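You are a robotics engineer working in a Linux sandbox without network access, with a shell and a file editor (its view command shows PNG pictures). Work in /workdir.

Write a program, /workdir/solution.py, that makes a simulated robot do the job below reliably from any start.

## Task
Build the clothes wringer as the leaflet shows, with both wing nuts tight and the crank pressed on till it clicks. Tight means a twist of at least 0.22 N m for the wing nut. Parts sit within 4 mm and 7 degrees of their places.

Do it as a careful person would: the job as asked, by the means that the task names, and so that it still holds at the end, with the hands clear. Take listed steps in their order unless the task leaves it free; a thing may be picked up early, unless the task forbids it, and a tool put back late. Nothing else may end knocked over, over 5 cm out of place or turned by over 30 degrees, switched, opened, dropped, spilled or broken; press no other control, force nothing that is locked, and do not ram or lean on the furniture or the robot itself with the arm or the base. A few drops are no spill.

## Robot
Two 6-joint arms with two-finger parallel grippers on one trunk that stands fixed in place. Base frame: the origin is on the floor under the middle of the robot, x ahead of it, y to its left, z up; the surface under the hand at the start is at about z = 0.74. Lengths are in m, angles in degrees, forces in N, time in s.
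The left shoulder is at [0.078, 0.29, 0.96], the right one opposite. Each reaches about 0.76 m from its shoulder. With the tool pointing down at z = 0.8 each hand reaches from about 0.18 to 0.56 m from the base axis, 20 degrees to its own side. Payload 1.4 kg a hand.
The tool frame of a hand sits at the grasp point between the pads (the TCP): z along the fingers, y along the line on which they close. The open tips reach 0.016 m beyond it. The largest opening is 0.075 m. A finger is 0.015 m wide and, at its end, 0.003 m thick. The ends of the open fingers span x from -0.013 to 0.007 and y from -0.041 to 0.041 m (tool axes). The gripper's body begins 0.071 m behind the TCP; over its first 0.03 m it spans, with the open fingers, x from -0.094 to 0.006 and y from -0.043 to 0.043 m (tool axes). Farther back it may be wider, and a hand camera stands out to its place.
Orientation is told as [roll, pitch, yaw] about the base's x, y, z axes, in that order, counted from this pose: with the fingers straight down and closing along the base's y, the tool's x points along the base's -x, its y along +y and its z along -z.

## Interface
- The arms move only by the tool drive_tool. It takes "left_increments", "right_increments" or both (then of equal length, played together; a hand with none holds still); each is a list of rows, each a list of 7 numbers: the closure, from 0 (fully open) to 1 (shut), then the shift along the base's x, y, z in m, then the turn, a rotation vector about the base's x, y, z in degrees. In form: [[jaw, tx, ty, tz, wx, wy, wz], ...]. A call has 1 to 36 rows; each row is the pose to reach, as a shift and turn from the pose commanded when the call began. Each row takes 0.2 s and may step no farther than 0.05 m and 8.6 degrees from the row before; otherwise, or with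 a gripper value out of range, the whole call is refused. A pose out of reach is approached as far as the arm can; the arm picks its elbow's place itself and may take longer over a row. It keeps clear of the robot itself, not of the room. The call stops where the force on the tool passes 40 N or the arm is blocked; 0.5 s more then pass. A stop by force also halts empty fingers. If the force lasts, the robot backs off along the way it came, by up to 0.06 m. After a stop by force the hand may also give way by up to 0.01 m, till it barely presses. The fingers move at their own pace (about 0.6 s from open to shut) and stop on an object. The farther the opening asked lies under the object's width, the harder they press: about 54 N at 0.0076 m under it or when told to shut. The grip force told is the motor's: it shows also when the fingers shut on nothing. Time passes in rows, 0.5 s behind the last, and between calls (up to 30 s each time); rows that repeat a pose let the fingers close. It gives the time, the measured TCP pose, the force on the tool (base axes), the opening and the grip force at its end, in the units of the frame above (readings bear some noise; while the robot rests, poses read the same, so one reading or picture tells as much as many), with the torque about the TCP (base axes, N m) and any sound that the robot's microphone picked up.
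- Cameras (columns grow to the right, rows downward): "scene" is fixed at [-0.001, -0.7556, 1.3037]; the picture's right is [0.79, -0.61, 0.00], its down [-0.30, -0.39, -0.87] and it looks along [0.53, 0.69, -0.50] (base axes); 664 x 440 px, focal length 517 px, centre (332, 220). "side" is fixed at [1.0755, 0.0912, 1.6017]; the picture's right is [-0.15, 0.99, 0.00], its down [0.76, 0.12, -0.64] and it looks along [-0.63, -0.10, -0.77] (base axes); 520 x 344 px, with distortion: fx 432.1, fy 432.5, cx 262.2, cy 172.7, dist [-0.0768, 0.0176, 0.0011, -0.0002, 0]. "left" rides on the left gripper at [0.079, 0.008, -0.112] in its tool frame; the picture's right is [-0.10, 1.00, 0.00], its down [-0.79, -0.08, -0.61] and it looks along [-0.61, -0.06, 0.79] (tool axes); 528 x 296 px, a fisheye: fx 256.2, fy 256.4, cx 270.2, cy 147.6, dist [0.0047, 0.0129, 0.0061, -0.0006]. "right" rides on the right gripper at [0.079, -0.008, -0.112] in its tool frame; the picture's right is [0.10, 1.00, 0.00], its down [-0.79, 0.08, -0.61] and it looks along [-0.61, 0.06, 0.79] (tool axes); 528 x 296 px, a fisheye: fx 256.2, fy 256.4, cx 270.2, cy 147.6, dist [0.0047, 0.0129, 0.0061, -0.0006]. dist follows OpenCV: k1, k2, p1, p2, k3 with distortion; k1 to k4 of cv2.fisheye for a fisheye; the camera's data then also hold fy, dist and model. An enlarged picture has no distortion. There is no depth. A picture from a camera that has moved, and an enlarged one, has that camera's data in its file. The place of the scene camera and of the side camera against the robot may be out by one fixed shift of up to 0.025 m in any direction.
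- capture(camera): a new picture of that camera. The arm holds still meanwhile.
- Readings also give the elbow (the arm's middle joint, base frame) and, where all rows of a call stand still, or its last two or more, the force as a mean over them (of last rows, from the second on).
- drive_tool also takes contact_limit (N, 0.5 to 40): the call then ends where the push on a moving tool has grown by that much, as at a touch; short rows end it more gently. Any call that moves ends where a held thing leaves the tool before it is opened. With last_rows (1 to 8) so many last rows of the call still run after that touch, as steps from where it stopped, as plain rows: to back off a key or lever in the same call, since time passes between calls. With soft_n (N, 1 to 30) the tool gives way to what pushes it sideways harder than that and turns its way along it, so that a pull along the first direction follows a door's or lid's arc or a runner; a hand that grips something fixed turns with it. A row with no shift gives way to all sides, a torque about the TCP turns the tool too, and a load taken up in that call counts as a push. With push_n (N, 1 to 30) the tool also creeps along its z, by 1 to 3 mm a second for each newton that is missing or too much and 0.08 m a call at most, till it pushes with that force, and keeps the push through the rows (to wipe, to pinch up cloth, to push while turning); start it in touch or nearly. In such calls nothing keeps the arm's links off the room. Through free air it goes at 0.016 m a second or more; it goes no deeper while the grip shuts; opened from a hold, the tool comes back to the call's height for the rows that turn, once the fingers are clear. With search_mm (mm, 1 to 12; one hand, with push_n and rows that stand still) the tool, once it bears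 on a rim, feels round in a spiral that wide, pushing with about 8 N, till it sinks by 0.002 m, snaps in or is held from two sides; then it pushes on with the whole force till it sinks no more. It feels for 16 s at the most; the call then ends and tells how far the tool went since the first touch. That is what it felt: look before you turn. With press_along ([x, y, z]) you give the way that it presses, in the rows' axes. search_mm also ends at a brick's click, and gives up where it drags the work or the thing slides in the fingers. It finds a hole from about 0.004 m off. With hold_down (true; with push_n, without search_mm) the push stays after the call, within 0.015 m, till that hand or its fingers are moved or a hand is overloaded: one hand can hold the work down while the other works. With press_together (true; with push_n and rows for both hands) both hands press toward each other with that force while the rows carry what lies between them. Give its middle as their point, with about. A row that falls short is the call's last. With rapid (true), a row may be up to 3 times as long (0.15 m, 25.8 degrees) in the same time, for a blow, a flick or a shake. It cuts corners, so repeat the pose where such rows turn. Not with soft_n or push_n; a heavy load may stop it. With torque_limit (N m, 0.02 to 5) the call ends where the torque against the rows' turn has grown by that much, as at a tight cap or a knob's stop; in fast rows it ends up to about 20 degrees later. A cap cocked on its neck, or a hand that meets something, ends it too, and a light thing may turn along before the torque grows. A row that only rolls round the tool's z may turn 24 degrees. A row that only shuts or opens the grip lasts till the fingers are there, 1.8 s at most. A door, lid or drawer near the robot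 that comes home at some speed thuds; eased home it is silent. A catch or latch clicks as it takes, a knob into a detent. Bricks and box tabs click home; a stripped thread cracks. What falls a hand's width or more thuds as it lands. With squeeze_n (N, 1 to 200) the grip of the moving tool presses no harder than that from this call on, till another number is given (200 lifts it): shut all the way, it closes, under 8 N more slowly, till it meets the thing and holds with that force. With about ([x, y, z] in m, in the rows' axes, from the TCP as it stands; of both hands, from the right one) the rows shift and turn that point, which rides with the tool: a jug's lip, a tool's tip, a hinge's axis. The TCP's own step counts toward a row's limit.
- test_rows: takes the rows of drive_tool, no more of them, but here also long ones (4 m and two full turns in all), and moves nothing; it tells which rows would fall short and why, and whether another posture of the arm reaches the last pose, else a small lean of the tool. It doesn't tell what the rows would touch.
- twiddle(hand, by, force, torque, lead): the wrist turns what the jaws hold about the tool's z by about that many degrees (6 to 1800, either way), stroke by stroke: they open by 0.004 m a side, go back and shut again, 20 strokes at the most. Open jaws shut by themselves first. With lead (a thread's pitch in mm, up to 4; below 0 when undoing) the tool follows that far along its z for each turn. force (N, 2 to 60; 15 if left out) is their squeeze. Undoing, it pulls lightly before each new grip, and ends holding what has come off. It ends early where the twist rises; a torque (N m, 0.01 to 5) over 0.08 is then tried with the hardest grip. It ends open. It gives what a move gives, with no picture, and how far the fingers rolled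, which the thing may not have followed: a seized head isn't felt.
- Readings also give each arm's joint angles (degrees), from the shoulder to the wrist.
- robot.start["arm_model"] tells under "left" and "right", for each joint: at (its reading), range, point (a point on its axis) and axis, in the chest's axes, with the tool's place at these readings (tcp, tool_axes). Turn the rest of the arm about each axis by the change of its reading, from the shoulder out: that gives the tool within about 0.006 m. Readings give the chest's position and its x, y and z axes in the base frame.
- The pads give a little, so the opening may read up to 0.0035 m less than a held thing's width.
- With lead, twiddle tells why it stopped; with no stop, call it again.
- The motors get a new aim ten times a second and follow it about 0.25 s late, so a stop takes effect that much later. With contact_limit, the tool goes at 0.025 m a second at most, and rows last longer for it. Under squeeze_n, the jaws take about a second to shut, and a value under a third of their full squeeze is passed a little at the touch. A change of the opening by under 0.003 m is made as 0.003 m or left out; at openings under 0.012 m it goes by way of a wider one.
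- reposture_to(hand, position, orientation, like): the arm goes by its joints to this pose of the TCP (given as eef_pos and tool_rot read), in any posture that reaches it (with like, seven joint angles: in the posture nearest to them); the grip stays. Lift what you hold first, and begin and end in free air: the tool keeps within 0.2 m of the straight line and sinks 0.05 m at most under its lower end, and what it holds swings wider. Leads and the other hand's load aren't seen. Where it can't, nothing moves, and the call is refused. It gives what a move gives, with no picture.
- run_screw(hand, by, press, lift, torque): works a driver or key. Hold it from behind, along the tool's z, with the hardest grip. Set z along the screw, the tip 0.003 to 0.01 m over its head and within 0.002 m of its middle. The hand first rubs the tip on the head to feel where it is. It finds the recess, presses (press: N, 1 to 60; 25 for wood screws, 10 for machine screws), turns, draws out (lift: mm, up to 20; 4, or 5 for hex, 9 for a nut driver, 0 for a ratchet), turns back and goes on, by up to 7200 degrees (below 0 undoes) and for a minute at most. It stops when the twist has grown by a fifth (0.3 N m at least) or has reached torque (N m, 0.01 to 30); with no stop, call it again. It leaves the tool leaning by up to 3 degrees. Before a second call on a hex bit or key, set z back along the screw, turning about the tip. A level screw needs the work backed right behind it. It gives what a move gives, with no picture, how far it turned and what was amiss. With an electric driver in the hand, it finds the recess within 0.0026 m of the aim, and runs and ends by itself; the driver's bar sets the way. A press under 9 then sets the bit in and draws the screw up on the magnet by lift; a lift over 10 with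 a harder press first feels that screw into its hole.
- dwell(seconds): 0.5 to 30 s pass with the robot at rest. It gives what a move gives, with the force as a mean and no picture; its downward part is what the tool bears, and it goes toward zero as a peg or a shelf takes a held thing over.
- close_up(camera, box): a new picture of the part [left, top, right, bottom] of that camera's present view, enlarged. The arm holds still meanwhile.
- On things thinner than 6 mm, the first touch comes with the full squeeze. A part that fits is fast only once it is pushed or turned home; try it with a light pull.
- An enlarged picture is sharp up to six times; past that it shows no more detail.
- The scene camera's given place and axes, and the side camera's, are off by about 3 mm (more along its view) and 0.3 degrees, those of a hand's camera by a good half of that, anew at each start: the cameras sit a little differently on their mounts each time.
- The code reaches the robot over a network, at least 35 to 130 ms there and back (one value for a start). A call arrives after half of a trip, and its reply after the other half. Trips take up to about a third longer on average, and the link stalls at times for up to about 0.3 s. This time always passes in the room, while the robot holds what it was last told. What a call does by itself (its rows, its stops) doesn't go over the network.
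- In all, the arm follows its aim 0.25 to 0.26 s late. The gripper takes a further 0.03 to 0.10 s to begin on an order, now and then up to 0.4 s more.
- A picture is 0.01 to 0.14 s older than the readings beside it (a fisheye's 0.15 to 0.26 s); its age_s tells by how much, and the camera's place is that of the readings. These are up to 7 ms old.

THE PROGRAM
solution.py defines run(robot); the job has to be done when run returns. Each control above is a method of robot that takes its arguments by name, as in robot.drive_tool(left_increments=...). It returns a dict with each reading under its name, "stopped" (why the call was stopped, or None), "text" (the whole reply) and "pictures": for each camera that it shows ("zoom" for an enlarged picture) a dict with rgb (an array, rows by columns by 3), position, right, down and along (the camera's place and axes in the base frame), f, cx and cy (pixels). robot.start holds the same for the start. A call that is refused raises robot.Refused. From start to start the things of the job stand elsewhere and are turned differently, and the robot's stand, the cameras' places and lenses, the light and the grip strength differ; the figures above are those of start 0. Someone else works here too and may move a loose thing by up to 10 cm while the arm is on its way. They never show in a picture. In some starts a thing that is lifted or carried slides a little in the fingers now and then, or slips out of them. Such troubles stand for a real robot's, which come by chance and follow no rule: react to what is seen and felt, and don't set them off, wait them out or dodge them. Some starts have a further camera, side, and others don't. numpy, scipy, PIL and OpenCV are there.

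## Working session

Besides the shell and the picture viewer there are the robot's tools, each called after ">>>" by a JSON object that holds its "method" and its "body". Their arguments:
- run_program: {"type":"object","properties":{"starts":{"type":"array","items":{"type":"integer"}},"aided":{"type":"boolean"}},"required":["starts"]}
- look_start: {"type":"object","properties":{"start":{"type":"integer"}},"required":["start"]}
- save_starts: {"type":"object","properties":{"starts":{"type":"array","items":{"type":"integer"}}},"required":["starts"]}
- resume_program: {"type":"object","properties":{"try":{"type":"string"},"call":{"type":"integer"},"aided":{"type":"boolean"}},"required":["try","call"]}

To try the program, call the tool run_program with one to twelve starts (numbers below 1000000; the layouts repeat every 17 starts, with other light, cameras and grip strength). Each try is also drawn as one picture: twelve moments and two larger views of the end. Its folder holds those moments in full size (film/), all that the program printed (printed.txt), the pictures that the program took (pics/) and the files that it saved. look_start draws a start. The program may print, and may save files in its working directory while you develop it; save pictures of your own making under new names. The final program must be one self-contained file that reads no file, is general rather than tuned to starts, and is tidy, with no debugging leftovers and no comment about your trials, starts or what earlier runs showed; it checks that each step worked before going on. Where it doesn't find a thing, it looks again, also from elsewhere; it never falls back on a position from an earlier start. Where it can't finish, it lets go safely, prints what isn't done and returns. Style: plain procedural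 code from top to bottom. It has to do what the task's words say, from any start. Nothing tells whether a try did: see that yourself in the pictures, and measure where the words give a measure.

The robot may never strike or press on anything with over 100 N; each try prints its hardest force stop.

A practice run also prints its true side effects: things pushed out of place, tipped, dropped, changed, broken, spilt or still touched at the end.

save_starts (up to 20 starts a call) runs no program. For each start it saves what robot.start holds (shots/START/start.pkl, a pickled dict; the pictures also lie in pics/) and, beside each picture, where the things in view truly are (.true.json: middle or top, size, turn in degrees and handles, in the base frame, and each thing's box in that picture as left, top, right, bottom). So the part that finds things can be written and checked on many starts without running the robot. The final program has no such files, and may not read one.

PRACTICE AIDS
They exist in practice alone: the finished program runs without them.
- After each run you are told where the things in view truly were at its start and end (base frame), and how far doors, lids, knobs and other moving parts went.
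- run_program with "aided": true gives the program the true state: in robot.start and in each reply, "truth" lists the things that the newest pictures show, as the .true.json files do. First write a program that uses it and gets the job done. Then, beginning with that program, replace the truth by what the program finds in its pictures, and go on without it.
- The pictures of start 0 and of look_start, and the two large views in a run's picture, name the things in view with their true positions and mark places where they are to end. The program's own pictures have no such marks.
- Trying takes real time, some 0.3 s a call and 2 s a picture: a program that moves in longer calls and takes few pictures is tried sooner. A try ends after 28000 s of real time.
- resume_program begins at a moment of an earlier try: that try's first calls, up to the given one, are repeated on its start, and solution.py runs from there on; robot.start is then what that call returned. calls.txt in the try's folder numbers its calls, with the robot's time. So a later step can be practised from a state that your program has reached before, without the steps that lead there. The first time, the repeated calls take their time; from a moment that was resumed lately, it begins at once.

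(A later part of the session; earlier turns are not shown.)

```bash
cd /workdir; cat src/00*.py src/10*.py src/20*.py 2>/dev/null
```

```text
"""Builds the clothes wringer of the leaflet with both arms.

Every part has a solid model. The models are fitted to the edges in the cameras' pictures, which gives the
poses of the parts and, from the frame, the true poses of the hands. Grips are chosen by reach and clearance.
Lengths are in m (the models' drawings in mm), angles in degrees, poses are 4 x 4 matrices in the base frame.
"""
from functools import cache
from types import SimpleNamespace

import cv2
import numpy as np
from scipy.spatial import ConvexHull
from scipy.spatial.transform import Rotation

MM = 0.001
X, Y, Z = np.eye(3)


# ---------------------------------------------------------------- poses

def pose(position=(0, 0, 0), rotation=np.eye(3)):
    """One pose, or many from many positions or rotations."""
    matrix = np.zeros(np.broadcast_shapes(np.shape(position)[:-1], rotation.shape[:-2]) + (4, 4))
    matrix[..., :3, :3], matrix[..., :3, 3], matrix[..., 3, 3] = rotation, position, 1
    return matrix


def rot(axis, degrees=1.0):
    return Rotation.from_rotvec(np.radians(degrees)[..., None] * np.asarray(axis, float)).as_matrix()


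def turn(axis, degrees=1.0):
    return pose(rotation=rot(axis, degrees))


def inverse(matrix):
    return np.linalg.inv(matrix)


def apply(matrix, points):
    """Carries a point or a list of points by a pose, or a list of points by each of many poses."""
    shift = matrix[:3, 3] if matrix.ndim == 2 else matrix[:, None, :3, 3]
    return np.asarray(points) @ np.swapaxes(matrix[..., :3, :3], -1, -2) + shift


def unit(vectors):
    return vectors / (np.linalg.norm(vectors, axis=-1, keepdims=True) + 1e-12)


def shifted(matrix, shift):
    return pose(shift) @ matrix


def difference(target, start):
    """The shift and the rotation vector (degrees) that lead from start to target, in base axes."""
    spin = Rotation.from_matrix(target[:3, :3] @ start[:3, :3].T).as_rotvec(degrees=True)
    return target[:3, 3] - start[:3, 3], spin


def moved(start, shift, spin):
    return pose(start[..., :3, 3] + shift, rot(spin) @ start[..., :3, :3])


def gap(first, second):
    shift, spin = difference(first, second)
    return np.linalg.norm(shift), np.linalg.norm(spin)


def blend(start, target, share):
    shift, spin = difference(target, start)
    return moved(start, share * shift, share * spin)


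# ---------------------------------------------------------------- solid models

def prism(outline, low, high, axis=2):
    """Corners of a convex outline drawn out along an axis."""
    return np.array([np.insert(np.array(point, float), axis, end) for point in outline for end in (low, high)])


def block(x, y, z):
    return np.array([(a, b, c) for a in x for b in y for c in z], float)


def lathe(profile, centre=(0, 0), axis=2, sides=20):
    """Corners of a convex turned shape; the profile lists (place along the axis, radius)."""
    angles = np.arange(sides) * 2 * np.pi / sides
    return np.array([np.insert(centre + radius * np.array([np.cos(a), np.sin(a)]), axis, place)
                     for place, radius in profile for a in angles])


def depth_in(planes, points):
    """How far points lie outside a convex solid (negative inside)."""
    return (points @ planes[:, :3].T + planes[:, 3]).max(axis=-1)


def make_model(shapes, spacing=1.5, marks=()):
    """A union of convex shapes with points sampled on its edges. Marks add edges but no matter."""
    hulls = [ConvexHull(shape * MM) for shape in list(shapes) + list(marks)]
    solids = [np.unique(np.round(np.vstack([hull.equations, np.c_[np.eye(3), -hull.max_bound], np.c_[-np.eye(3), hull.min_bound]]), 6), axis=0)
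              for hull in hulls[:len(shapes)]]
    rows = []
    for index, hull in enumerate(hulls):
        samples = []
        for face, neighbours in enumerate(hull.neighbors):
            for corner, other in enumerate(neighbours):
                first, second = hull.equations[face, :3], hull.equations[other, :3]
                if other < face or first @ second > 0.9995:
                    continue
                a, b = hull.points[np.delete(hull.simplices[face], corner)]
                length = np.linalg.norm(b - a)
                count = max(1, round(length / (spacing * MM)))
                for share in (np.arange(count) + 0.5) / count:
                    samples.append([*(a + share * (b - a)), *(b - a) / length, *first, *second, length / count])
        samples = np.array(samples)
        points, first, second = samples[:, :3], samples[:, 6:9], samples[:, 9:12]
        sharp = (first * second).sum(1) < 0.85
        covered = np.zeros((3, len(points)), bool)
        for probe, way in enumerate((first + second, first - second, second - first)):
            for planes in solids[:index] + solids[index + 1:] if index < len(solids) else ():
                covered[probe] |= depth_in(planes, points + 0.3 * MM * unit(way)) < 0
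        keep = np.where(sharp, covered.sum(0) % 2 == 0, ~covered[0])
        rows.append(np.column_stack([samples, sharp])[keep])
    rows = np.vstack(rows)
    corners = [hull.points[hull.vertices] for hull in hulls[:len(shapes)]]
    middles = np.array([(c.min(0) + c.max(0)) / 2 for c in corners])
    everything = np.vstack(corners)
    outline = np.vstack([everything, rows[:, :3]])
    outline = outline[np.unique(np.round(outline / (2 * spacing * MM)), axis=0, return_index=True)[1]]
    return SimpleNamespace(
        points=rows[:, :3], tangents=rows[:, 3:6], first=rows[:, 6:9], second=rows[:, 9:12],
        lengths=rows[:, 12], sharp=rows[:, 13] > 0, solids=solids, middles=middles, outline=outline, pieces=corners, holes=(),
        corners=everything[ConvexHull(everything).vertices], boxes=np.array([(c.min(0), c.max(0)) for c in corners]),
        radii=np.array([np.linalg.norm(c - m, axis=1).max() for c, m in zip(corners, middles)]),
        centre=(everything.min(0) + everything.max(0)) / 2, size=np.linalg.norm(np.ptp(everything, axis=0)) / 2)


def hidden(model, eye, points):
    """Which of the points the model hides from the eye, all in the model's frame."""
    result = np.zeros(len(points), bool)
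    rays = eye - points
    lengths = (rays * rays).sum(1)
    for planes, middle, radius in zip(model.solids, model.middles, model.radii):
        share = np.clip(((middle - points) * rays).sum(1) / lengths, 0, 1)
        near = np.flatnonzero(~result & (((points + share[:, None] * rays - middle) ** 2).sum(1) < radius ** 2))
        if len(near):
            height = points[near] @ planes[:, :3].T + planes[:, 3] + 0.15 * MM
            slope = rays[near] @ planes[:, :3].T + 1e-12
            crossing = -height / slope
            result[near] = np.where(slope < 0, crossing, 0).max(1).clip(0) < np.where(slope > 0, crossing, 1).min(1)
    return result


def screened(bodies, eye, points):
    """Which of the points any of the bodies, a list of (model, pose), hides from the eye."""
    result = np.zeros(len(points), bool)
    for model, place in bodies:
        back = inverse(place)
        result[~result] = hidden(model, apply(back, eye), apply(back, points[~result]))
    return result


def distances(model, points, cap):
    """How far points lie from the model, up to the cap, all in the model's frame."""
    flat = points.reshape(-1, 3)
    result = np.full(len(flat), cap)
    near = np.arange(len(flat))
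    for axis, (low, high) in enumerate(zip(model.boxes[:, 0].min(0), model.boxes[:, 1].max(0))):
        near = near[np.abs(flat[near, axis] - (low + high) / 2) < (high - low) / 2 + cap]
    columns = flat[near].T.copy()
    for planes, (low, high) in zip(model.solids, model.boxes) if len(near) else ():
        inside = near[((columns > low[:, None] - cap) & (columns < high[:, None] + cap)).all(0)]
        if len(inside):
            result[inside] = np.minimum(result[inside], depth_in(planes, flat[inside]))
    return result.reshape(points.shape[:-1])


def clearance(movers, places, obstacles, cap=0.012):
    """The least distance, up to the cap, between the movers at each of their places and the obstacles.

    Movers and obstacles are lists of (model, pose); the movers' poses are relative to the places.
    """
    result = np.full(len(places), cap)
    for model, offset in movers:
        poses = places @ offset
        centres = apply(poses, model.centre[None])[:, 0]
        for other, place in obstacles:
            local = apply(inverse(place), centres)[:, None]
            apart = np.maximum(other.boxes[:, 0] - local, local - other.boxes[:, 1]).clip(0)
            near = np.flatnonzero((np.linalg.norm(apart, axis=2).min(1) < model.size + cap) & (result > -2 * MM))
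            for some in np.array_split(near, len(near) // 300 + 1) if len(near) else ():
                relative = inverse(place) @ poses[some]
                ours = distances(other, apply(relative, model.outline), cap).min(1)
                theirs = distances(model, apply(inverse(relative), other.outline), cap).min(1)
                result[some] = np.minimum.reduce([result[some], ours, theirs])
    return result


# ---------------------------------------------------------------- the parts, drawn in mm

def frame_model():
    """Origin under the middle of the base, x away from the robot, the rollers along y."""
    shapes = [block((-75, 75), (-150, 150), (0, 10))]
    for side in (1, -1):
        cheek = (side * 117.15, side * 134.85)
        shapes.append(prism([(-66, 10), (66, 10), (28.2, 67), (-28.2, 67)], *cheek, axis=1))
        shapes.append(block((side * 52.8, side * 56.2), (-60.5, 60.5), (10, 13.8)))
        shapes.append(block((-29.5, 29.5), (side * 102.8, side * 106.2), (10, 13.8)))
        for way in (1, -1):
            shapes.append(block((way * 14.4, way * 27.1), cheek, (67, 184)))
            shapes.append(prism([(way * 27.1, 65), (way * 27.1, 96), (way * 75.4, 96), (way * 75.4, 89)], *cheek, axis=1))
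            shapes.append(lathe([(96, 2.7), (108, 2.7), (111, 1.6)], (way * 56.5, side * 126), sides=14))
            stud = [(184, 2.9), (205, 2.9), (205.8, 2.3)] if side != way else [(184, 2.95), (193, 2.95), (196, 1.8)]
            shapes.append(lathe(stud, (way * 20.7, side * 126), sides=14))
    return make_model(shapes)


def bearing_model(height, groove_above, groove_below, extra=()):
    """Origin under the middle, the shaft's grooves along y."""
    arc = np.linspace(0, np.pi, 9)
    xs, cuts = np.r_[-12.1, -6.8 * np.cos(arc), 12.1], np.r_[0, 6.8 * np.sin(arc), 0]
    shapes = [prism([(xs[k], z) for k in (n, n + 1) for z in (groove_below * cuts[k], height - groove_above * cuts[k])],
                    -13.5, 13.5, axis=1) for n in range(len(xs) - 1)]
    shapes += [block((a * 12.1, a * 18.9), (b * 9.8, b * 13.5), (0, height)) for a in (1, -1) for b in (1, -1)]
    return make_model(shapes + list(extra), 1.0)


def roller_model(with_crank_end):
    """Origin in the middle, the axis along y, the crank's end at -y."""
    shapes = [lathe([(-110, 19.5), (-107.5, 22), (107.5, 22), (110, 19.5)], axis=1, sides=28),
              lathe([(-152.7 if with_crank_end else -142, 6.1), (142, 6.1)], axis=1)]
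    if with_crank_end:
        shapes.append(lathe([(-170, 3.5), (-167.6, 4.65), (-152.7, 4.65)], axis=1))
    return make_model(shapes)


def plank_model(width, thickness, holes):
    """Origin under the middle, the length along y."""
    marks = [lathe([(thickness - 0.1, 3.7), (thickness, 3.7)], (x, y), sides=16) for x in holes for y in (126, -126)]
    model = make_model([block((-width / 2, width / 2), (-140, 140), (0, thickness))], marks=marks)
    model.holes = block(holes, (126, -126), (thickness,)) * MM
    return model


def pan_model():
    """Origin under the middle, the length along y."""
    ring = np.array([(a * 42 + 8 * np.cos(t), b * 92 + 8 * np.sin(t))
                     for quarter, (a, b) in enumerate(((1, 1), (-1, 1), (-1, -1), (1, -1)))
                     for t in (quarter + np.linspace(0, 1, 5)) * np.pi / 2])
    inner = ring * (49.2 / 50, 99.2 / 100)
    walls = [prism([ring[k - 1], ring[k], inner[k], inner[k - 1]], 1, 22) for k in range(len(ring))]
    return make_model(walls + [prism(ring, 0, 1)], 2.5)


def spring_model():
    """Origin under the middle, the axis along z. Its edges are those of the wire; a core hides the far side."""
    def normal(turns, around):
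        angle = 2 * np.pi * turns
        return np.column_stack([np.cos(angle) * np.cos(around), np.sin(angle) * np.cos(around), np.sin(around)])

    def surface(turns, around):
        height = np.interp(turns, (0, 0.72, 6.28, 7), (1.1, 1.2, 29.4, 29.5))
        return MM * (7.1 * normal(turns, 0 * around) + np.outer(height, Z) + 1.2 * normal(turns, around))

    rows = []
    for arounds, along, across, length in ((np.arange(12) / 2, 0, 0.25, 1.2), (np.arange(-2, 3) / 2, 1 / 72, 0, 1.2)):
        turns, around = (grid.ravel() for grid in np.meshgrid(np.arange(0, 7, 1 / 36), arounds * np.pi / 3))
        step = along, across * np.pi / 3
        points = surface(turns, around)
        rows.append(np.column_stack([points, unit(surface(turns + step[1] / 100, around + step[0]) - points),
                                     normal(turns - step[0], around - step[1]), normal(turns + step[0], around + step[1]),
                                     np.full(len(points), length * MM)]))
    rows = np.vstack(rows)
    model = make_model([lathe([(0, 8.3), (30.6, 8.3)])], 1.0)
    model.points, model.tangents, model.first, model.second = np.split(rows[:, :12], 4, axis=1)
    model.lengths, model.sharp = rows[:, 12], np.zeros(len(rows), bool)
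    model.solids = make_model([lathe([(2.5, 5.6), (28, 5.6)])]).solids
    return model


def nut_model():
    """Origin under the hub, the axis along z, the wings along x."""
    wing = [(6.4, 2.3), (17.5, 9.2), (17.8, 12), (17.7, 19), (15.5, 20.9), (11.2, 20.5), (5.9, 9.8)]
    shapes = [prism([(way * x, z) for x, z in wing], -2, 2, axis=1) for way in (1, -1)]
    return make_model(shapes + [lathe([(0, 7.8), (11, 7.8)], sides=24)], 0.7, [lathe([(-0.05, 3.3), (11.05, 3.3)], sides=16)])


def crank_model():
    """Origin at the bottom of the socket, which opens toward +y; the arm hangs along -z."""
    plate = np.vstack([lathe([(-5.6, 10.5), (0, 10.5)], (0, z), axis=1) for z in (0, -55.5)])
    hub = lathe([(0, 10.5), (18.6, 10.5)], axis=1)
    handle = lathe([(-5.6, 6.3), (-17.3, 11.1), (-51.6, 11.1), (-61, 9.3)], (0, -55.5), axis=1)
    return make_model([plate, hub, handle], 1.0, [lathe([(18.5, 5.2), (18.6, 5.2)], axis=1)])


def finger_model(side):
    """In tool axes, with the pad's face at y = 0."""
    sections = [(16, 6.5, -0.3, 0, 1.9), (4, 6.8, -10.6, 0, 4.3), (-10, 7.2, -23.7, 0.6, 6.3),
                (-25, 7.6, -37, 1.4, 11.1), (-40, 8, -48.2, 2.2, 17.2), (-52, 8.4, -69.1, 2.8, 22.1),
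                (-62, 8.6, -93.7, 3.3, 22.5), (-71, 8.6, -93.7, 3.3, 22.5)]
    rings = [block((front, back), (side * inner, side * outer), (z,)) for z, front, back, inner, outer in sections]
    return make_model([np.vstack(pair) for pair in zip(rings, rings[1:])], 1.2)


def hand_model():
    """The gripper behind its fingers, in tool axes."""
    return make_model([block((-92, 7), (-44, 44), (-88, -65)), lathe([(-195, 30), (-88, 30)], (-44, 0), sides=10),
                       block((-100, -70), (-17, 17), (-122, -88))], 2.5)


def camera_model():
    """A hand's camera on its stalk, in tool axes."""
    return make_model([block((-16, 70), (-12, 12), (-126, -114)),
                       prism([(63, -121), (83, -105.5), (98, -125), (78, -140.5)], -21, 21, axis=1)], 2.5)


def stand_model():
    """The robot's platform, its mast and the feet of its arms in the base frame, with the berth that the arms give them."""
    feet = [lathe([(865, 62), (1030, 58)], (65, y), sides=8) for y in (300, -300)]
    return make_model([block((-100, 168), (-470, 470), (770, 865)), block((-100, 10), (-50, 50), (865, 1500)), *feet], 8)


FRAME = frame_model()
FINGERS = {side: finger_model(side) for side in (1, -1)}
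HAND = hand_model()
CAMERA = camera_model()
STAND = stand_model()
WRIST = make_model([block((-36, 62), (-36, 36), (-38, 110))], 5)
FOREARM = make_model([block((-35, 75), (-36, 36), (-35, 225))], 6)
LEAFLET = make_model([block((115, 300), (-230, 230), (0, 330))], 10)
MODELS = {
    'drip pan': pan_model(),
    'bottom bearing': bearing_model(20, 1, 0),
    'tall bearing': bearing_model(45, 1, 1),
    'pinned bearing': bearing_model(18, 0, 1, [lathe([(18, 5), (28.8, 5), (32, 3.6)])]),
    'grey roller': roller_model(True),
    'cream roller': roller_model(False),
    'spring': spring_model(),
    'bridge': plank_model(56, 12, (20.7, -20.7)),
    'feed board': plank_model(46, 10, (0,)),
    'wing nut': nut_model(),
    'crank': crank_model(),
    'parts board': make_model([block((-60, 60), (-166, 166), (0, 8))], 2.5),
}
```

```bash
cd /workdir; cat src/30*.py src/40*.py
```

```text
# ---------------------------------------------------------------- fitting models to pictures

def make_view(picture):
    axes = np.column_stack([picture['right'], picture['down'], picture['along']])
    tones = cv2.GaussianBlur(np.log(picture['rgb'].astype(np.float32) + 25), (0, 0), 0.7)
    return SimpleNamespace(rgb=picture['rgb'], tones=tones, f=picture['f'], cx=picture['cx'], cy=picture['cy'],
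                           pose=pose(picture['position'], Rotation.from_matrix(axes).as_matrix()),
                           screens=[], responses={})


def project(view, points):
    local = apply(inverse(view.pose), points)
    return local[..., :2] / np.maximum(local[..., 2:], 0.01) * view.f + (view.cx - 0.5, view.cy - 0.5)


def in_picture(view, pixels, border=4):
    return ((pixels > border) & (pixels < np.array(view.rgb.shape[1::-1]) - 1 - border)).all(-1)


def visible_edges(view, model, place, screens=(), most=500, anywhere=False):
    """Indices of the model's edge samples that the view shows; with anywhere, if nothing else were in the way."""
    eye = apply(inverse(place), view.pose[:3, 3])
    rays = unit(eye - model.points)
    first, second = (rays * model.first).sum(1), (rays * model.second).sum(1)
    shown = np.where(model.sharp, np.maximum(first, second) > 0, first * second < 0)
    shown &= np.abs((rays * model.tangents).sum(1)) < 0.97
    index = np.flatnonzero(shown)
    if not anywhere:
        index = index[in_picture(view, project(view, apply(place, model.points[index])))]
    index = index[::len(index) // (2 * most) + 1]
    index = index[~hidden(model, eye, model.points[index])]
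    if not anywhere:
        index = index[~screened(list(screens) + view.screens, view.pose[:3, 3], apply(place, model.points[index]))]
    return index


def edge_pixels(view, points, tangents):
    """Where edge samples lie in the picture, and the edges' normals there."""
    pixels = project(view, points)
    ways = unit(project(view, points + 0.1 * MM * tangents) - pixels)
    return pixels, ways[..., ::-1] * (1, -1)


def edge_slopes(view, points, normals, pivot):
    """How many pixels edge samples move along their normals for a shift of the pivot and a turn about it."""
    local = apply(inverse(view.pose), points)
    pull = np.column_stack([normals, -(normals * local[:, :2]).sum(1) / local[:, 2]])
    pull = pull * view.f / local[:, 2:] @ view.pose[:3, :3].T
    return np.hstack([pull, np.cross(points - pivot, pull)])


def edge_candidates(view, pixels, normals, reach):
    """The edges that cross each sample's normal: their offsets in pixels and their strengths from 0 to 1."""
    across = np.arange(-reach - 2, reach + 3)[None, :, None, None] * normals[:, None, None]
    along = np.arange(-4, 5, 2)[None, None, :, None] * (normals[:, ::-1] * (1, -1))[:, None, None]
    grid = (pixels[:, None, None] + across + along).astype(np.float32).reshape(len(pixels), -1, 2)
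    strips = cv2.remap(view.tones, grid, None, cv2.INTER_LINEAR, borderMode=cv2.BORDER_REPLICATE)
    strips = strips.reshape(len(pixels), -1, 5, 3)
    steps = strips[:, 2:] - strips[:, :-2]
    mean = steps.mean(2)
    slope = np.sqrt((mean ** 2).mean(2))
    scatter = np.sqrt(((steps - mean[:, :, None]) ** 2).mean((2, 3)))
    before, here, after = slope[:, :-2], slope[:, 1:-1], slope[:, 2:]
    offsets = np.arange(-reach, reach + 1) + ((after - before) / (4 * here - 2 * before - 2 * after + 1e-9)).clip(-1, 1)
    strengths = here ** 2 / (here ** 2 + 0.035 ** 2 + 2 * scatter[:, 1:-1] ** 2)
    return offsets, strengths * ((here >= before) & (here > after))


def refine(views, bodies, pivot, slack, reaches=(12, 5, 3), screens=()):
    """Moves rigidly joined bodies, a list of (model, pose), until their edges meet the pictures' edges.

    The slack is the 6 x 6 spread of the shift of the pivot and of the turn about it (radians) that is
    believed possible. Returns the motion, the share of the edges that were met and the information gained.
    """
    belief = np.linalg.inv(slack)
    total, information, met, seen = np.zeros(6), belief, 0.0, 0.0
    motion = np.eye(4)
    for reach in reaches:
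        slopes, offsets, strengths, weights = [], [], [], []
        placed = [(model, motion @ place) for model, place in bodies]
        for view in views:
            for number, (model, place) in enumerate(placed):
                index = visible_edges(view, model, place, list(screens) + placed[:number] + placed[number + 1:])
                if len(index) < 3:
                    continue
                points = apply(place, model.points[index])
                pixels, normals = edge_pixels(view, points, model.tangents[index] @ place[:3, :3].T)
                slopes.append(edge_slopes(view, points, normals, pivot + total[:3]))
                found = edge_candidates(view, pixels, normals, reach)
                offsets.append(found[0])
                strengths.append(found[1])
                weights.append((model.lengths[index] * view.f / apply(inverse(view.pose), points)[:, 2] / 8).clip(0, 1))
        if not slopes:
            return SimpleNamespace(motion=motion, score=0.0, count=0.0, information=0 * belief)
        slopes, offsets, strengths, weights = map(np.concatenate, (slopes, offsets, strengths, weights))
        step = np.zeros(6)
        for width in np.geomspace(max(reach / 2, 1.2), max(reach / 6, 1.0), 7):
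            misses = offsets - (slopes @ step)[:, None]
            likely = strengths * np.exp(-0.5 * (misses / width) ** 2)
            trust = weights * likely.sum(1) / (likely.sum(1) + 0.25) / (2 * width) ** 2
            miss = (likely * misses).sum(1) / (likely.sum(1) + 1e-9)
            information = slopes.T * trust @ slopes + belief
            step += np.linalg.solve(information, slopes.T @ (trust * miss) - belief @ (total + step))
        misses = offsets - (slopes @ step)[:, None]
        met, seen = weights @ (strengths * np.exp(-0.5 * (misses / 1.5) ** 2)).max(1), weights.sum()
        motion = moved(pose(pivot + total[:3]), step[:3], np.degrees(step[3:])) @ pose(-pivot - total[:3]) @ motion
        total += step
    return SimpleNamespace(motion=motion, score=met / seen, count=seen, information=information - belief)


def spread_of(shift, degrees, axes=np.eye(3)):
    """A 6 x 6 spread from the uncertainties along and about three axes."""
    result = np.zeros((6, 6))
    result[:3, :3] = axes * (np.ones(3) * shift) ** 2 @ axes.T
    result[3:, 3:] = axes * np.radians(np.ones(3) * degrees) ** 2 @ axes.T
    return result


def responses(view, shrink):
    """Maps of how clear an edge is near each pixel, for eight directions, on a smaller picture."""
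    if shrink not in view.responses:
        small = cv2.resize(view.tones, None, fx=1 / shrink, fy=1 / shrink, interpolation=cv2.INTER_AREA)
        dx, dy = cv2.Sobel(small, cv2.CV_32F, 1, 0) / 4, cv2.Sobel(small, cv2.CV_32F, 0, 1) / 4
        xx, xy, yy = (dx * dx).mean(2), (dx * dy).mean(2), (dy * dy).mean(2)
        power = xx + yy
        clear = power / (power + 0.06 ** 2 + 0.7 * cv2.GaussianBlur(power, (0, 0), 2.5))
        maps = []
        for angle in np.arange(8) * np.pi / 8:
            c, s = np.cos(angle), np.sin(angle)
            agree = (c * c * xx + 2 * c * s * xy + s * s * yy) / (power + 1e-9)
            layer = cv2.dilate((clear * agree ** 4).astype(np.float32), np.ones((2, 2)))
            maps.append(cv2.GaussianBlur(layer, (0, 0), 0.8))
        view.responses[shrink] = np.array(maps)
    return view.responses[shrink]


def slide_scores(view, points, tangents, reach, shrink):
    """How well edge samples fit for each shift across the picture of up to reach small pixels."""
    pixels, normals = edge_pixels(view, points, tangents)
    maps = responses(view, shrink)
    ways = np.round(np.arctan2(normals[:, 1], normals[:, 0]) * 8 / np.pi).astype(int) % 8
    cells = np.round((pixels + 0.5) / shrink).astype(int)
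    steps = np.arange(-reach, reach + 1)
    rows = (cells[:, 1, None] + steps).clip(0, maps.shape[1] - 1)
    columns = (cells[:, 0, None] + steps).clip(0, maps.shape[2] - 1)
    return maps[ways[:, None, None], rows[:, :, None], columns[:, None, :]].mean(0)


def best_shifts(scores, count):
    """The highest separate peaks of a map of slide_scores, as (score, shift in small pixels)."""
    rows, columns = np.nonzero(scores >= cv2.dilate(scores, np.ones((5, 5))))
    order = np.argsort(-scores[rows, columns])[:count]
    return [(scores[rows[k], columns[k]], np.array([columns[k], rows[k]]) - len(scores) // 2) for k in order]


def sideways(view, point, pixels):
    """The shift, square to the view, that moves a point by so many pixels."""
    return view.pose[:3, :2] @ pixels * apply(inverse(view.pose), point)[2] / view.f


def either_way(span, step):
    count = round(min(span / step, 4))
    return np.linspace(-span, span, 2 * count + 1) if count else [0]


def register(view, body, pivot, slack, screens=(), tries=3):
    """Like refine for one body in one view, where it may lie as far off as the slack allows.

    It tries out shifts across the picture together with the two other motions that warp the body's image most.
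    """
    model, place = body
    index = visible_edges(view, model, place, screens)
    if len(index) < 10:
        return SimpleNamespace(motion=np.eye(4), score=0.0, count=0.0, information=0 * slack)
    index = index[::len(index) // 250 + 1]
    points, tangents = apply(place, model.points[index]), model.tangents[index] @ place[:3, :3].T
    across, sight = view.pose[:3, :2], unit(pivot - view.pose[:3, 3])
    depth = max(0.05, apply(inverse(view.pose), pivot)[2])
    reach = min(120, 2 * np.sqrt(np.trace(across.T @ slack[:3, :3] @ across)) * view.f / depth)
    shrink = int(np.clip(reach / 20, 2, 4))
    others = np.column_stack([np.r_[sight, 0, 0, 0], np.eye(6)[:, 3:]])
    others = others @ np.linalg.cholesky(others.T @ slack @ others)
    normals = edge_pixels(view, points, tangents)[1]
    warps = edge_slopes(view, points, normals, pivot) @ others
    _, sizes, modes = np.linalg.svd(warps - normals @ np.linalg.lstsq(normals, warps, rcond=0.05)[0], full_matrices=False)
    steps = 1.5 * shrink * np.sqrt(len(points)) / sizes
    guesses = []
    for first in either_way(1.8, steps[0]):
        for second in either_way(1.5, steps[1]):
            twist = others @ (first * modes[0] + second * modes[1])
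            start = moved(pose(pivot), twist[:3], np.degrees(twist[3:])) @ pose(-pivot)
            scores = slide_scores(view, apply(start, points), tangents @ start[:3, :3].T, int(reach / shrink) + 1, shrink)
            guesses += [(score, shifted(start, sideways(view, pivot, shift * shrink))) for score, shift in best_shifts(scores, tries)]
    fits = []
    for _, guess in sorted(guesses, key=lambda entry: -entry[0])[:tries]:
        fit = refine([view], [(model, guess @ place)], apply(guess, pivot), slack, (5 * shrink, 3 * shrink, 4, 3), screens)
        fit.motion = fit.motion @ guess
        fits.append(fit)
    return max(fits, key=lambda fit: fit.score)


# ---------------------------------------------------------------- the arms and what is known of the cell

cell = SimpleNamespace()

OPENING = 0.075
TOOL_DOWN = np.diag([-1.0, 1.0, -1.0])
LINKS = ((0, 0, 0), (0.02, 0, 0), (0, 0, 0.264), (0, 0, 0.2524), (0, 0, 0.0738), (0, 0, 0.1665))
AXES = (Z, Y, Y, Y, -X, Z)
TCP_ASIDE = 0.044
JOINT_LOW = np.array([-120, -85, 4, -74, -82, -118])
JOINT_HIGH = np.array([120, 115, 158, 101, 82, 118])
LAG = np.array([0.28, 0.75, 0.45, 0.25, 0.48, 0.38])
PLAY = 0.15
MIDDLING = np.array([0, 25, 80, 45, 0, 0])


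def link_poses(arm, joints):
    """The poses of the arm's foot and its six links, for one posture or many; the last is the tool's."""
    poses = [pose(arm.foot + 0 * joints[..., :3])]
    for link, axis, angle in zip(LINKS, AXES, joints.T):
        poses.append(poses[-1] @ pose(link, rot(axis, angle)))
    return poses[:-1] + [poses[-1] @ pose(TCP_ASIDE * X)]


def tool_at(arm, joints):
    return link_poses(arm, joints)[-1]


def joints_for(arm, tools):
    """The joint angles for one or many tool poses; out of reach, the elbow's angle is negative."""
    x, z = tools[..., :3, 0], tools[..., :3, 2]
    centre = tools[..., :3, 3] - TCP_ASIDE * x - LINKS[5][2] * z - arm.foot
    heading = np.arctan2(centre[..., 1], centre[..., 0])
    out = np.stack([np.cos(heading), np.sin(heading), 0 * heading], -1)
    swing = np.arcsin((z * np.cross(Z, out)).sum(-1).clip(-1, 1))
    pitch = np.arctan2((z * out).sum(-1), z[..., 2]) % (2 * np.pi)
    reach = (centre * out).sum(-1) - LINKS[1][0] - LINKS[4][2] * np.sin(pitch)
    height = centre[..., 2] - LINKS[4][2] * np.cos(pitch)
    upper, fore = LINKS[2][2], LINKS[3][2]
    bend = (reach ** 2 + height ** 2 - upper ** 2 - fore ** 2) / (2 * upper * fore)
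    elbow = np.where(bend < 1, np.arccos(bend.clip(-1, 1)), 1 - bend)
    shoulder = np.arctan2(reach, height) - np.arctan2(fore * np.sin(elbow), upper + fore * np.cos(elbow))
    unrolled = np.cos(pitch)[..., None] * out - np.sin(pitch)[..., None] * Z
    roll = np.arctan2((x * np.cross(z, unrolled)).sum(-1), (x * unrolled).sum(-1))
    return np.degrees(np.stack([heading, shoulder, elbow, pitch - shoulder - elbow, swing, roll], -1))


def leeway(joints):
    """Degrees to the nearest joint limit; near a stretched elbow they count less."""
    room = np.minimum(joints - JOINT_LOW, JOINT_HIGH - joints)
    return np.minimum(room.min(-1), (joints[..., 2] - 14) / 2)


def tool_pose(position, tilt=0, yaw=0, roll=0):
    """A tool pose that points down, rolled about itself, tilted away from the robot and then turned."""
    return pose(position, rot(Z, yaw) @ rot(Y, -tilt) @ rot(Z, roll) @ TOOL_DOWN)


def take_readings(reply):
    for arm in cell.arms:
        angles = Rotation.from_euler('xyz', reply[arm.name + '_tool_rot'], degrees=True)
        arm.reading = pose(reply[arm.name + '_eef_pos'], angles.as_matrix() @ TOOL_DOWN)
        arm.joints = joints_for(arm, arm.reading)
        arm.width = reply[arm.name + '_gripper_width']
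        arm.force = np.array(reply[arm.name + '_wrist_force'])
        arm.torque = np.array(reply[arm.name + '_torque'])


def other_arm(arm):
    return cell.arms[arm is cell.arms[0]]


# The motors' readings miss the true poses. A Kalman filter learns a small twist of every link of both arms
# from the pictures. It also holds the errors of the frame's pose and of the subject, the part in work.

ARM_ERRORS = 59
FRAME_ERRORS = slice(2 * ARM_ERRORS, 2 * ARM_ERRORS + 6)
SUBJECT_ERRORS = slice(2 * ARM_ERRORS + 6, 2 * ARM_ERRORS + 12)
LOCAL_DOUBT = np.r_[[1.2 * MM] * 3, [np.radians(0.25)] * 3]


def arm_doubts():
    """The sizes expected of the links' twists, of the joints' sag and play and of what these leave unexplained."""
    twists = [np.r_[[2 * MM] * 3, np.radians((0.5 if link < 4 else 1.5) + 1.5 * np.abs(axis))]
              for link, axis in enumerate((0 * Z, *AXES))]
    return np.r_[np.concatenate(twists), np.radians([0.2, 0.2, 0.5, 0.5, 0.5] + [PLAY] * 6), LOCAL_DOUBT]


def carried(place, point):
    """Turns a twist in the axes of a pose into the shift of a point and the turn, in base axes."""
    axes = place[..., :3, :3]
    return np.block([[axes, np.cross(axes, (point - place[..., :3, 3])[..., None], axis=-2)], [0 * axes, axes]])


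def error_effects(arm, joints, point):
    """How each of the arm's errors shifts a point that rides with the tool, and turns the tool."""
    links = link_poses(arm, joints)
    effects = [carried(link, point) for link in links]
    origins = np.array([link[..., :3, 3] for link in links])
    hinges = np.stack([effect[..., 3:] @ axis for effect, axis in zip(effects[1:], AXES)], -1)
    masses = ((1.4, origins[2:4].mean(0)), (1.0, origins[3:5].mean(0)), (1.2, origins[5:].mean(0)))
    for joint in range(1, 6):
        load = sum(mass * np.cross(centre - origins[joint + 1], -9.8 * Z) for mass, centre in masses[min(joint - 1, 2):])
        effects.append(hinges[..., [joint]] * (load * hinges[..., 3:, joint]).sum(-1)[..., None, None])
    return np.concatenate(effects + [hinges * arm.play, carried(pose(origins[6]), point)], -1)


def true_pose(arm, reading=None):
    reading = arm.reading if reading is None else reading
    error = error_effects(arm, joints_for(arm, reading), reading[..., :3, 3]) @ cell.errors[arm.errors]
    return moved(reading, error[..., :3], np.degrees(error[..., 3:]))


def reading_for(arm, true):
    reading = true
    for _ in range(4):
        reading = moved(reading, *difference(true, true_pose(arm, reading)))
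    return reading


def postures_for(arm, trues):
    """The joint angles for many true poses, roughly: the arm's errors are taken for mere offsets of its joints."""
    return joints_for(arm, trues) + MIDDLING - joints_for(arm, true_pose(arm, tool_at(arm, MIDDLING)))


def age_errors():
    """The unexplained part of an arm's error fades as the arm leaves the posture where it was seen."""
    for arm in cell.arms:
        kept = np.exp(-np.linalg.norm(arm.joints - arm.seen_joints) / 100 - 0.02)
        local = np.arange(arm.errors.stop - 6, arm.errors.stop)
        cell.errors[local] *= kept
        cell.doubt[local] *= kept
        cell.doubt[:, local] *= kept
        cell.doubt[local, local] += (1 - kept ** 2) * LOCAL_DOUBT ** 2
        arm.seen_joints = arm.joints


def set_doubt(errors, spread):
    cell.doubt[errors] = cell.doubt[:, errors] = 0
    cell.doubt[errors, errors] = spread


def make_thing(kind, place, holder=None):
    """A part's pose is kept relative to its holder: an arm, the frame, or none for a loose part."""
    return SimpleNamespace(kind=kind, model=FRAME if kind == 'frame' else MODELS[kind], pose=place, holder=holder)


def place_of(thing):
    if thing.holder is None:
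        return thing.pose
    return (cell.frame.pose if thing.holder is cell.frame else true_pose(thing.holder)) @ thing.pose


def hand_over(thing, holder):
    """Keeps the thing where it is, but relative to another holder."""
    place = place_of(thing)
    thing.pose, thing.holder = np.eye(4), holder
    thing.pose = inverse(place_of(thing)) @ place


def held_by(holder):
    return [thing for thing in cell.things if thing.holder is holder]


def bodies_of(things):
    return [(thing.model, place_of(thing)) for thing in things]


def gripper(width):
    return [(FINGERS[side], pose(side * width / 2 * Y)) for side in (1, -1)] + [(HAND, np.eye(4)), (CAMERA, np.eye(4))]


def arm_bodies(arm, tool=None, width=None):
    """The gripper, the wrist and the forearm, as they are or as they would be at a true pose."""
    links = link_poses(arm, arm.joints if tool is None else postures_for(arm, tool))
    tool, width = (true_pose(arm), arm.width) if tool is None else (tool, width)
    return [(model, tool @ offset) for model, offset in gripper(width)] + [(WRIST, links[4]), (FOREARM, links[3])]


def set_up(robot):
    cell.robot = robot
    cell.arms = [SimpleNamespace(name=name, side=side, foot=np.array([0.06, 0.3 * side, 0]) + robot.start['chest position'],
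                                 errors=slice(number * ARM_ERRORS, (number + 1) * ARM_ERRORS), sag=np.zeros(6),
                                 play=np.zeros(6), tried=[])
                 for number, (name, side) in enumerate((('left', 1), ('right', -1)))]
    take_readings(robot.start)
    for arm in cell.arms:
        arm.lens = robot.start['pictures'][arm.name]
        arm.mount = inverse(arm.reading) @ make_view(arm.lens).pose
        arm.command, arm.opening, arm.seen_joints = arm.reading, min(arm.width, OPENING), arm.joints
    cell.doubt = np.diag(np.r_[arm_doubts(), arm_doubts(), np.zeros(12)] ** 2)
    cell.errors = np.zeros(len(cell.doubt))
    cell.frame, cell.subject, cell.things, cell.fixtures = None, None, [], [(STAND, np.eye(4))]
    cell.table = 0.74
```

```bash
cd /workdir; cat src/50*.py src/60*.py
```

```text
# ---------------------------------------------------------------- moving

def follow_play(arm, commands):
    """Keeps track of the side of its play on which each joint will lie after these commands."""
    motor = arm.joints
    for joints in joints_for(arm, np.array(commands)) - arm.sag:
        step = motor.clip(joints - LAG - 0.1, joints + LAG + 0.1) - motor
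        motor, arm.play = motor + step, (arm.play + step / PLAY).clip(-1, 1)


def drive(arm, commands, pace=0.04, **options):
    """Leads the arm through commanded poses, at most pace (m) a row. Returns why it was stopped, if it was."""
    path = []
    for start, end in zip([arm.command] + list(commands), commands):
        length, angle = gap(start, end)
        count = int(max(length / pace, angle / min(7.5, 400 * pace))) + 1
        path += [blend(start, end, step / count) for step in range(1, count + 1)]
    while path:
        count = next((n for n, place in enumerate(path) if n == 36 or gap(place, arm.command)[1] > 95), len(path))
        closure = float(np.clip(1 - arm.opening / OPENING, 0, 1))
        rows = [[closure, *np.concatenate(difference(place, arm.command)).tolist()] for place in path[:count]]
        follow_play(arm, path[:count])
        reply = cell.robot.drive_tool(**{arm.name + '_increments': rows}, **options)
        take_readings(reply)
        if reply['stopped']:
            arm.command = arm.reading
            return reply['stopped']
        arm.command, path = path[count - 1], path[count:]
    return None


def drive_freely(arm, commands, pace=0.04):
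    stopped = drive(arm, commands, pace)
    if stopped:
        raise RuntimeError(f'the {arm.name} arm was stopped: {stopped}')


def set_jaws(arm, opening, **options):
    arm.opening = min(opening, OPENING)
    drive(arm, [arm.command], **options)


def joint_line(start, end, step=5):
    return np.linspace(start, end, int(np.abs(end - start).max() / step) + 2)[1:]


def follow(arm, postures, pace=0.04):
    """Moves through joint postures, leading each joint by its sag and by the lag that its friction gives."""
    ways = np.zeros(6)
    last, commands = arm.joints, []
    lead = joints_for(arm, arm.command) - arm.joints
    for joints in postures:
        moving = np.abs(joints - last) > 0.15
        ways, last = np.where(moving, np.sign(joints - last), ways), np.where(moving, joints, last)
        commands.append(tool_at(arm, joints + np.where(ways == 0, lead, arm.sag + ways * LAG)))
    drive_freely(arm, commands + commands[-1:], pace)
    if gap(arm.reading, tool_at(arm, postures[-1]))[0] > 0.02:
        drive(arm, [arm.reading])
        raise RuntimeError(f'the {arm.name} arm fell short of its goal')
    arm.sag = arm.sag + 0.6 * np.abs(ways) * (postures[-1] - arm.joints).clip(-1, 1)


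def glide(arm, *targets, pace=0.02):
    """Moves the tool along straight lines through true poses."""
    start, postures = arm.reading, []
    for target in targets:
        end = reading_for(arm, target)
        length, angle = gap(start, end)
        count = int(max(length / pace, angle / 6)) + 1
        postures += [joints_for(arm, blend(start, end, step / count)) for step in range(1, count + 1)]
        start = end
    follow(arm, postures, 1.5 * pace)


def settle(arm, target, way=-Z, run_up=0.014):
    """Brings the tool to a true pose with a slow run-up along the way.

    The joints stick, slip and have play. They only come to rest alike if they always arrive from the same side.
    """
    wanted = reading_for(arm, target)
    run = joints_for(arm, wanted) - joints_for(arm, shifted(wanted, -run_up * way))
    ways = np.where(np.abs(run) > 0.1, np.sign(run), (1, 1, 1, 1, -1, -1))
    play, arm.play = arm.play, ways
    joints = joints_for(arm, reading_for(arm, target))
    arm.play = play
    run = ways * np.maximum(np.abs(run), 2 * PLAY + 0.25)
    aim = joints + arm.sag + ways * LAG
    start = aim - run - 2 * ways * LAG
    drive_freely(arm, [tool_at(arm, posture) for posture in (start, start, *(aim - share * run for share in (0.7, 0.45, 0.25, 0.1, 0, 0)))])
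    arm.sag = arm.sag + 0.6 * (joints - arm.joints).clip(-1, 1)


def surroundings(arm, but=()):
    """The bodies that the arm must keep clear of."""
    things = [thing for thing in cell.things if thing.holder is not arm and not any(thing is other for other in but)]
    return bodies_of(things) + cell.fixtures + arm_bodies(other_arm(arm))


def height_of(movers, places):
    """The height of the movers' lowest corner at each place."""
    corners = np.vstack([apply(offset, model.corners) for model, offset in movers])
    return (places[:, 2, :3] @ corners.T).min(1) + places[:, 2, 3]


def room_along(arm, postures, width=None):
    """The clearance of the arm, with what it holds, at each of the postures."""
    links = link_poses(arm, np.array(postures))
    tools = true_pose(arm, links[6])
    movers = gripper(arm.width if width is None else width) + [(thing.model, thing.pose) for thing in held_by(arm)]
    obstacles = surroundings(arm)
    cap = 0.025
    return np.minimum.reduce([clearance(movers, tools, obstacles, cap), height_of(movers, tools) - cell.table - 8 * MM,
                              clearance([(WRIST, np.eye(4))], links[4], obstacles, cap),
                              clearance([(FOREARM, np.eye(4))], links[3], arm_bodies(other_arm(arm)), cap)])


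def ways_off(arm, reading):
    """Runs of postures that lead from a pose into more open space, nearest first."""
    back = -reading[:3, 2]
    homeward = unit((arm.foot - reading[:3, 3]) * (1, 1, 0))
    runs = [[]]
    for shift in (0.04 * Z, 0.05 * back, 0.1 * Z, 0.07 * (Z + homeward), 0.11 * back, 0.18 * Z, 0.05 * Z - 0.12 * X,
                  0.1 * Z - 0.18 * X, 0.15 * Z + 0.1 * homeward, 0.25 * Z + 0.1 * homeward, 0.12 * Z + 0.2 * homeward):
        run = [joints_for(arm, shifted(reading, share * shift)) for share in (0.25, 0.5, 0.75, 1)]
        if leeway(np.array(run)).min() > -3:
            runs.append(run)
    return runs


def route(arm, goal, worst=150):
    """The joint postures of a short and roomy way to a true pose, or None if all ways are worse than allowed."""
    start, end = arm.joints, joints_for(arm, reading_for(arm, goal))
    if leeway(end) < -4:
        return None
    ends = tool_at(arm, np.array([start, end]))
    tight = room_along(arm, [start, end])
    marks = np.array([(0, 0, 0), (0.05, 0, -0.06), (-0.05, 0.04, -0.06)])

    def lines(corners):
        return np.vstack([joint_line(a, b, 2.0) for a, b in zip(corners, corners[1:])])

    def length(corners):
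        return np.abs(np.diff(corners, axis=0)[:, :4]).max(1).sum()

    def narrowness(corners, every=1):
        """A cost for passing near things, other than by leaving or entering the two ends."""
        if len(corners) == 1:
            return 0.0
        postures = lines(corners)[::-every]
        away = np.linalg.norm(apply(tool_at(arm, postures), marks)[:, None] - apply(ends, marks), axis=3).max(2)
        room = room_along(arm, postures)
        least = room[room < (np.minimum(tight, 0.012) - 2.5 * MM + 0.12 * away).min(1)].min(initial=0.02)
        return 1 / max(least + 2 * MM, 1e-9) - 1 / 0.022

    outs = [(run, narrowness(run)) for run in ([start] + run for run in ways_off(arm, ends[0]))]
    ins = [(run, narrowness(run)) for run in (run[::-1] + [end] for run in ways_off(arm, ends[1]))]
    plans = []
    for out, leaving in outs:
        for into, entering in ins:
            middle = (out[-1] + into[0]) / 2
            raised = np.r_[middle[0], -15, 80, 85, middle[4:]]
            for via in ([], [(middle + raised) / 2], [raised]):
                plans.append((length(out + via + into) + leaving + entering + 10 * len(via), out, via, into))
    best, limit = None, length([start, end]) + worst
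    for cost, out, via, into in sorted(plans, key=lambda plan: plan[0]):
        crossing = [out[-1], *via, into[0]]
        if cost < limit and cost + narrowness(crossing, 6) < limit and cost + narrowness(crossing) < limit:
            best, limit = out + via + into, cost + narrowness(crossing)
    return None if best is None else lines(best)


def travel(arm, goal, postures=None):
    postures = route(arm, goal, 1500) if postures is None else postures
    if postures is None:
        raise RuntimeError(f'no clear way for the {arm.name} arm')
    points = tool_at(arm, np.vstack([arm.joints, postures]))
    steps = np.array([max(length / 0.035, angle / 6.5) for length, angle in map(gap, points, points[1:])])
    times = np.cumsum(steps * (1 + 1.5 * (room_along(arm, postures) < 0.02)))
    count = int(times[-1]) + 1
    moments = np.linspace(0, times[-1], count + 1)[1:]
    follow(arm, np.column_stack([np.interp(moments, np.r_[0, times], column)
                                 for column in np.vstack([arm.joints, postures]).T]), 0.048)


def rest_pose(arm):
    return tool_pose((0.27, 0.42 * arm.side, 1.05), 20, 25 * arm.side)


def park(arm):
    if gap(true_pose(arm), rest_pose(arm))[0] > 0.04:
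        travel(arm, rest_pose(arm))


# ---------------------------------------------------------------- looking with the hands' cameras

GOOD_FIT = 0.42


def in_lens(arm, point):
    """Where the hand's fisheye shows a point, and whether that is within its picture."""
    local = apply(inverse(true_pose(arm) @ arm.mount), point)
    pixel = (arm.lens['cx'], arm.lens['cy']) + arm.lens['f'] * np.arctan2(np.hypot(*local[:2]), local[2]) * unit(local[:2])
    return pixel, ((pixel > 0) & (pixel < arm.lens['rgb'].shape[1::-1])).all()


def snap(arm, point, radius):
    """An enlarged picture of what lies within the radius of a point."""
    distance = np.linalg.norm(point - apply(true_pose(arm), arm.mount[:3, 3]))
    half = np.clip(arm.lens['f'] * np.arctan2(radius, distance), 25, 145)
    middle = in_lens(arm, point)[0].clip(half, np.array(arm.lens['rgb'].shape[1::-1]) - half)
    box = [int(edge) for edge in (*(middle - half), *(middle + half))]
    view = make_view(cell.robot.close_up(camera=arm.name, box=box)['pictures']['zoom'])
    view.arm, view.reading, view.width, view.other_arm = arm, arm.reading, arm.width, arm_bodies(other_arm(arm))
    age_errors()
    update_view(view)
    return view


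def update_view(view):
    tool = true_pose(view.arm, view.reading)
    view.pose = tool @ view.arm.mount
    view.screens = [(model, tool @ offset) for model, offset in gripper(view.width)[:3]] + view.other_arm


def find_fingers(arm):
    """Corrects the camera's place on the hand from where it shows the fingers."""
    view = snap(arm, apply(true_pose(arm), -0.015 * Z), 0.06)
    view.pose, view.screens = arm.mount, [(HAND, np.eye(4))]
    fit = refine([view], gripper(arm.width)[:2], arm.mount[:3, 3], spread_of(2 * MM, 0.15), (14, 8, 4, 3))
    if fit.score > 0.3:
        arm.mount = inverse(fit.motion) @ arm.mount


def effects_on(thing, pivot):
    """How the filter's errors shift a thing's point and turn the thing."""
    effects = np.zeros((6, len(cell.errors)))
    if cell.frame in (thing, thing.holder):
        effects[:, FRAME_ERRORS] = carried(cell.frame.pose, pivot)
    elif thing.holder is not None:
        effects[:, thing.holder.errors] = error_effects(thing.holder, thing.holder.joints, pivot)
    if thing is cell.subject:
        effects[:, SUBJECT_ERRORS] = carried(place_of(thing) @ pose(thing.model.centre), pivot)
    return effects


def doubt_against_frame(thing, pivot):
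    effects = effects_on(thing, pivot) - effects_on(cell.frame, pivot)
    return effects @ cell.doubt @ effects.T


def take_up(thing, shift, degrees):
    """Makes the thing the subject, its pose in doubt by so much along and about the base's axes."""
    cell.subject = thing
    set_doubt(SUBJECT_ERRORS, spread_of(shift, degrees, place_of(thing)[:3, :3].T))


def upset(thing):
    """What the filter's doubt grows by if the frame has slid on the table, or the subject has been shifted."""
    extra = np.zeros_like(cell.doubt)
    if thing is cell.frame:
        extra[FRAME_ERRORS, FRAME_ERRORS] = spread_of((8 * MM, 8 * MM, 0.1 * MM), (0.02, 0.02, 2))
    else:
        extra[SUBJECT_ERRORS, SUBJECT_ERRORS] = spread_of(6 * MM, min(10, 0.3 / thing.model.size))
    return extra


def fit_in(view, thing, doubt):
    """Fits a thing to the view near its expected pose. The evidence weighs the edges met against the surprise."""
    place = place_of(thing)
    screens = bodies_of(other for other in cell.things if other is not thing)
    shown = visible_edges(view, thing.model, place, screens)
    pivot = apply(place, thing.model.points[shown].mean(0) if len(shown) else thing.model.centre)
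    effects = effects_on(thing, pivot)
    effects[:, view.arm.errors] -= error_effects(view.arm, joints_for(view.arm, view.reading), pivot)
    expected = effects @ doubt @ effects.T
    fit = register(view, (thing.model, place), pivot, 2 * expected + spread_of(0.7 * MM, 0.3), screens)
    shift, spin = difference(fit.motion @ pose(pivot), pose(pivot))
    depth = np.linalg.norm(pivot - view.pose[:3, 3])
    flaws = spread_of(depth * np.array([0.001, 0.001, 0.003]), 0.1 + 0.01 / thing.model.size, view.pose[:3, :3])
    fit.twist, fit.effects, fit.doubt = np.r_[shift, np.radians(spin)], effects, doubt
    fit.weight = np.linalg.solve(np.eye(6) + fit.information @ (flaws + expected), fit.information)
    fit.evidence = fit.count * (fit.score - GOOD_FIT) - fit.twist @ fit.weight @ fit.twist / 3
    return fit


def learn(view, fit):
    """Updates the filter, and the poses that it looks after, with a fit."""
    linked = fit.doubt @ fit.effects.T
    cell.errors += linked @ fit.weight @ fit.twist
    cell.doubt = fit.doubt - linked @ fit.weight @ linked.T
    cell.doubt = (cell.doubt + cell.doubt.T) / 2
    for body, errors, centre in ((cell.frame, FRAME_ERRORS, 0), (cell.subject, SUBJECT_ERRORS, 1)):
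        if body is not None:
            pivot, twist = pose(centre * body.model.centre), cell.errors[errors]
            body.pose = body.pose @ pivot @ pose(twist[:3], rot(np.degrees(twist[3:]))) @ inverse(pivot)
        cell.errors[errors] = 0
    update_view(view)


def observe(view, thing, least=3):
    """Measures the frame or the subject in the view. Tells whether there was enough evidence of it."""
    fit = fit_in(view, thing, cell.doubt)
    if fit.count > 25 and (fit.score < 0.62 or fit.twist @ fit.weight @ fit.twist > 20):
        bolder = fit_in(view, thing, cell.doubt + upset(thing))
        bolder.evidence -= 6 + 0.06 * bolder.count
        fit = max(fit, bolder, key=lambda fit: fit.evidence)
    if fit.evidence > least:
        learn(view, fit)
    return fit.evidence > least


def directions(leans, bearings):
    """Unit vectors that lean from the vertical by so many degrees, toward each of the bearings."""
    return [rot(Z, bearing) @ rot(Y, lean) @ Z for lean in leans for bearing in bearings]


def facing(side):
    """A rotation whose z axis points against the side."""
    return Rotation.align_vectors([-side], [Z])[0].as_matrix()


def look_from(arm, point, distance, sides, costs=None):
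    """Moves the camera to see a point from one of the sides, the cheaper or else the earlier the better.

    Tells whether it could.
    """
    tools, merits = [], []
    for side, cost in zip(sides, np.linspace(0, 15, len(sides)) if costs is None else costs):
        for raised in (15, 5):
            tools += list(pose(point + distance * side, rot(side, np.arange(0, 360, 20)) @ facing(side) @ rot(X, -raised)))
            merits += [raised / 3 - cost] * 18
    tools = np.array(tools) @ inverse(arm.mount)
    joints = postures_for(arm, tools)
    merits += leeway(joints).clip(None, 12) - np.abs(joints - arm.joints).max(1) / 20 - np.abs(joints[:, 5]) / 15
    movers = gripper(arm.width) + [(thing.model, thing.pose) for thing in held_by(arm)]
    usable = np.flatnonzero((leeway(joints) > 2) & (height_of(movers, tools) > cell.table + 0.03))
    usable = usable[clearance(movers, tools[usable], surroundings(arm), 0.025) > 0.02]
    for index in usable[np.argsort(-merits[usable])][:12]:
        postures = route(arm, tools[index]) if room_along(arm, joints[[index]])[0] > 0.018 else None
        if postures is not None:
            travel(arm, tools[index], postures)
            return True
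    return False


def blur_from(eye, point, thing, screens):
    """The 6 x 6 spread that a close picture of a point, taken from the eye, would leave in a thing's pose."""
    view = SimpleNamespace(pose=pose(eye, facing(unit(eye - point))), f=264 / 0.06 * np.linalg.norm(eye - point), cx=264, cy=264,
                           rgb=np.empty((528, 528, 0)), screens=screens)
    place, information = place_of(thing), inverse(spread_of(0.02, 10))
    index = visible_edges(view, thing.model, place, bodies_of(other for other in cell.things if other is not thing), most=150)
    if len(index):
        points = apply(place, thing.model.points[index])
        slopes = edge_slopes(view, points, edge_pixels(view, points, thing.model.tangents[index] @ place[:3, :3].T)[1], point)
        information += slopes.T @ slopes / 20
    return inverse(information)
```

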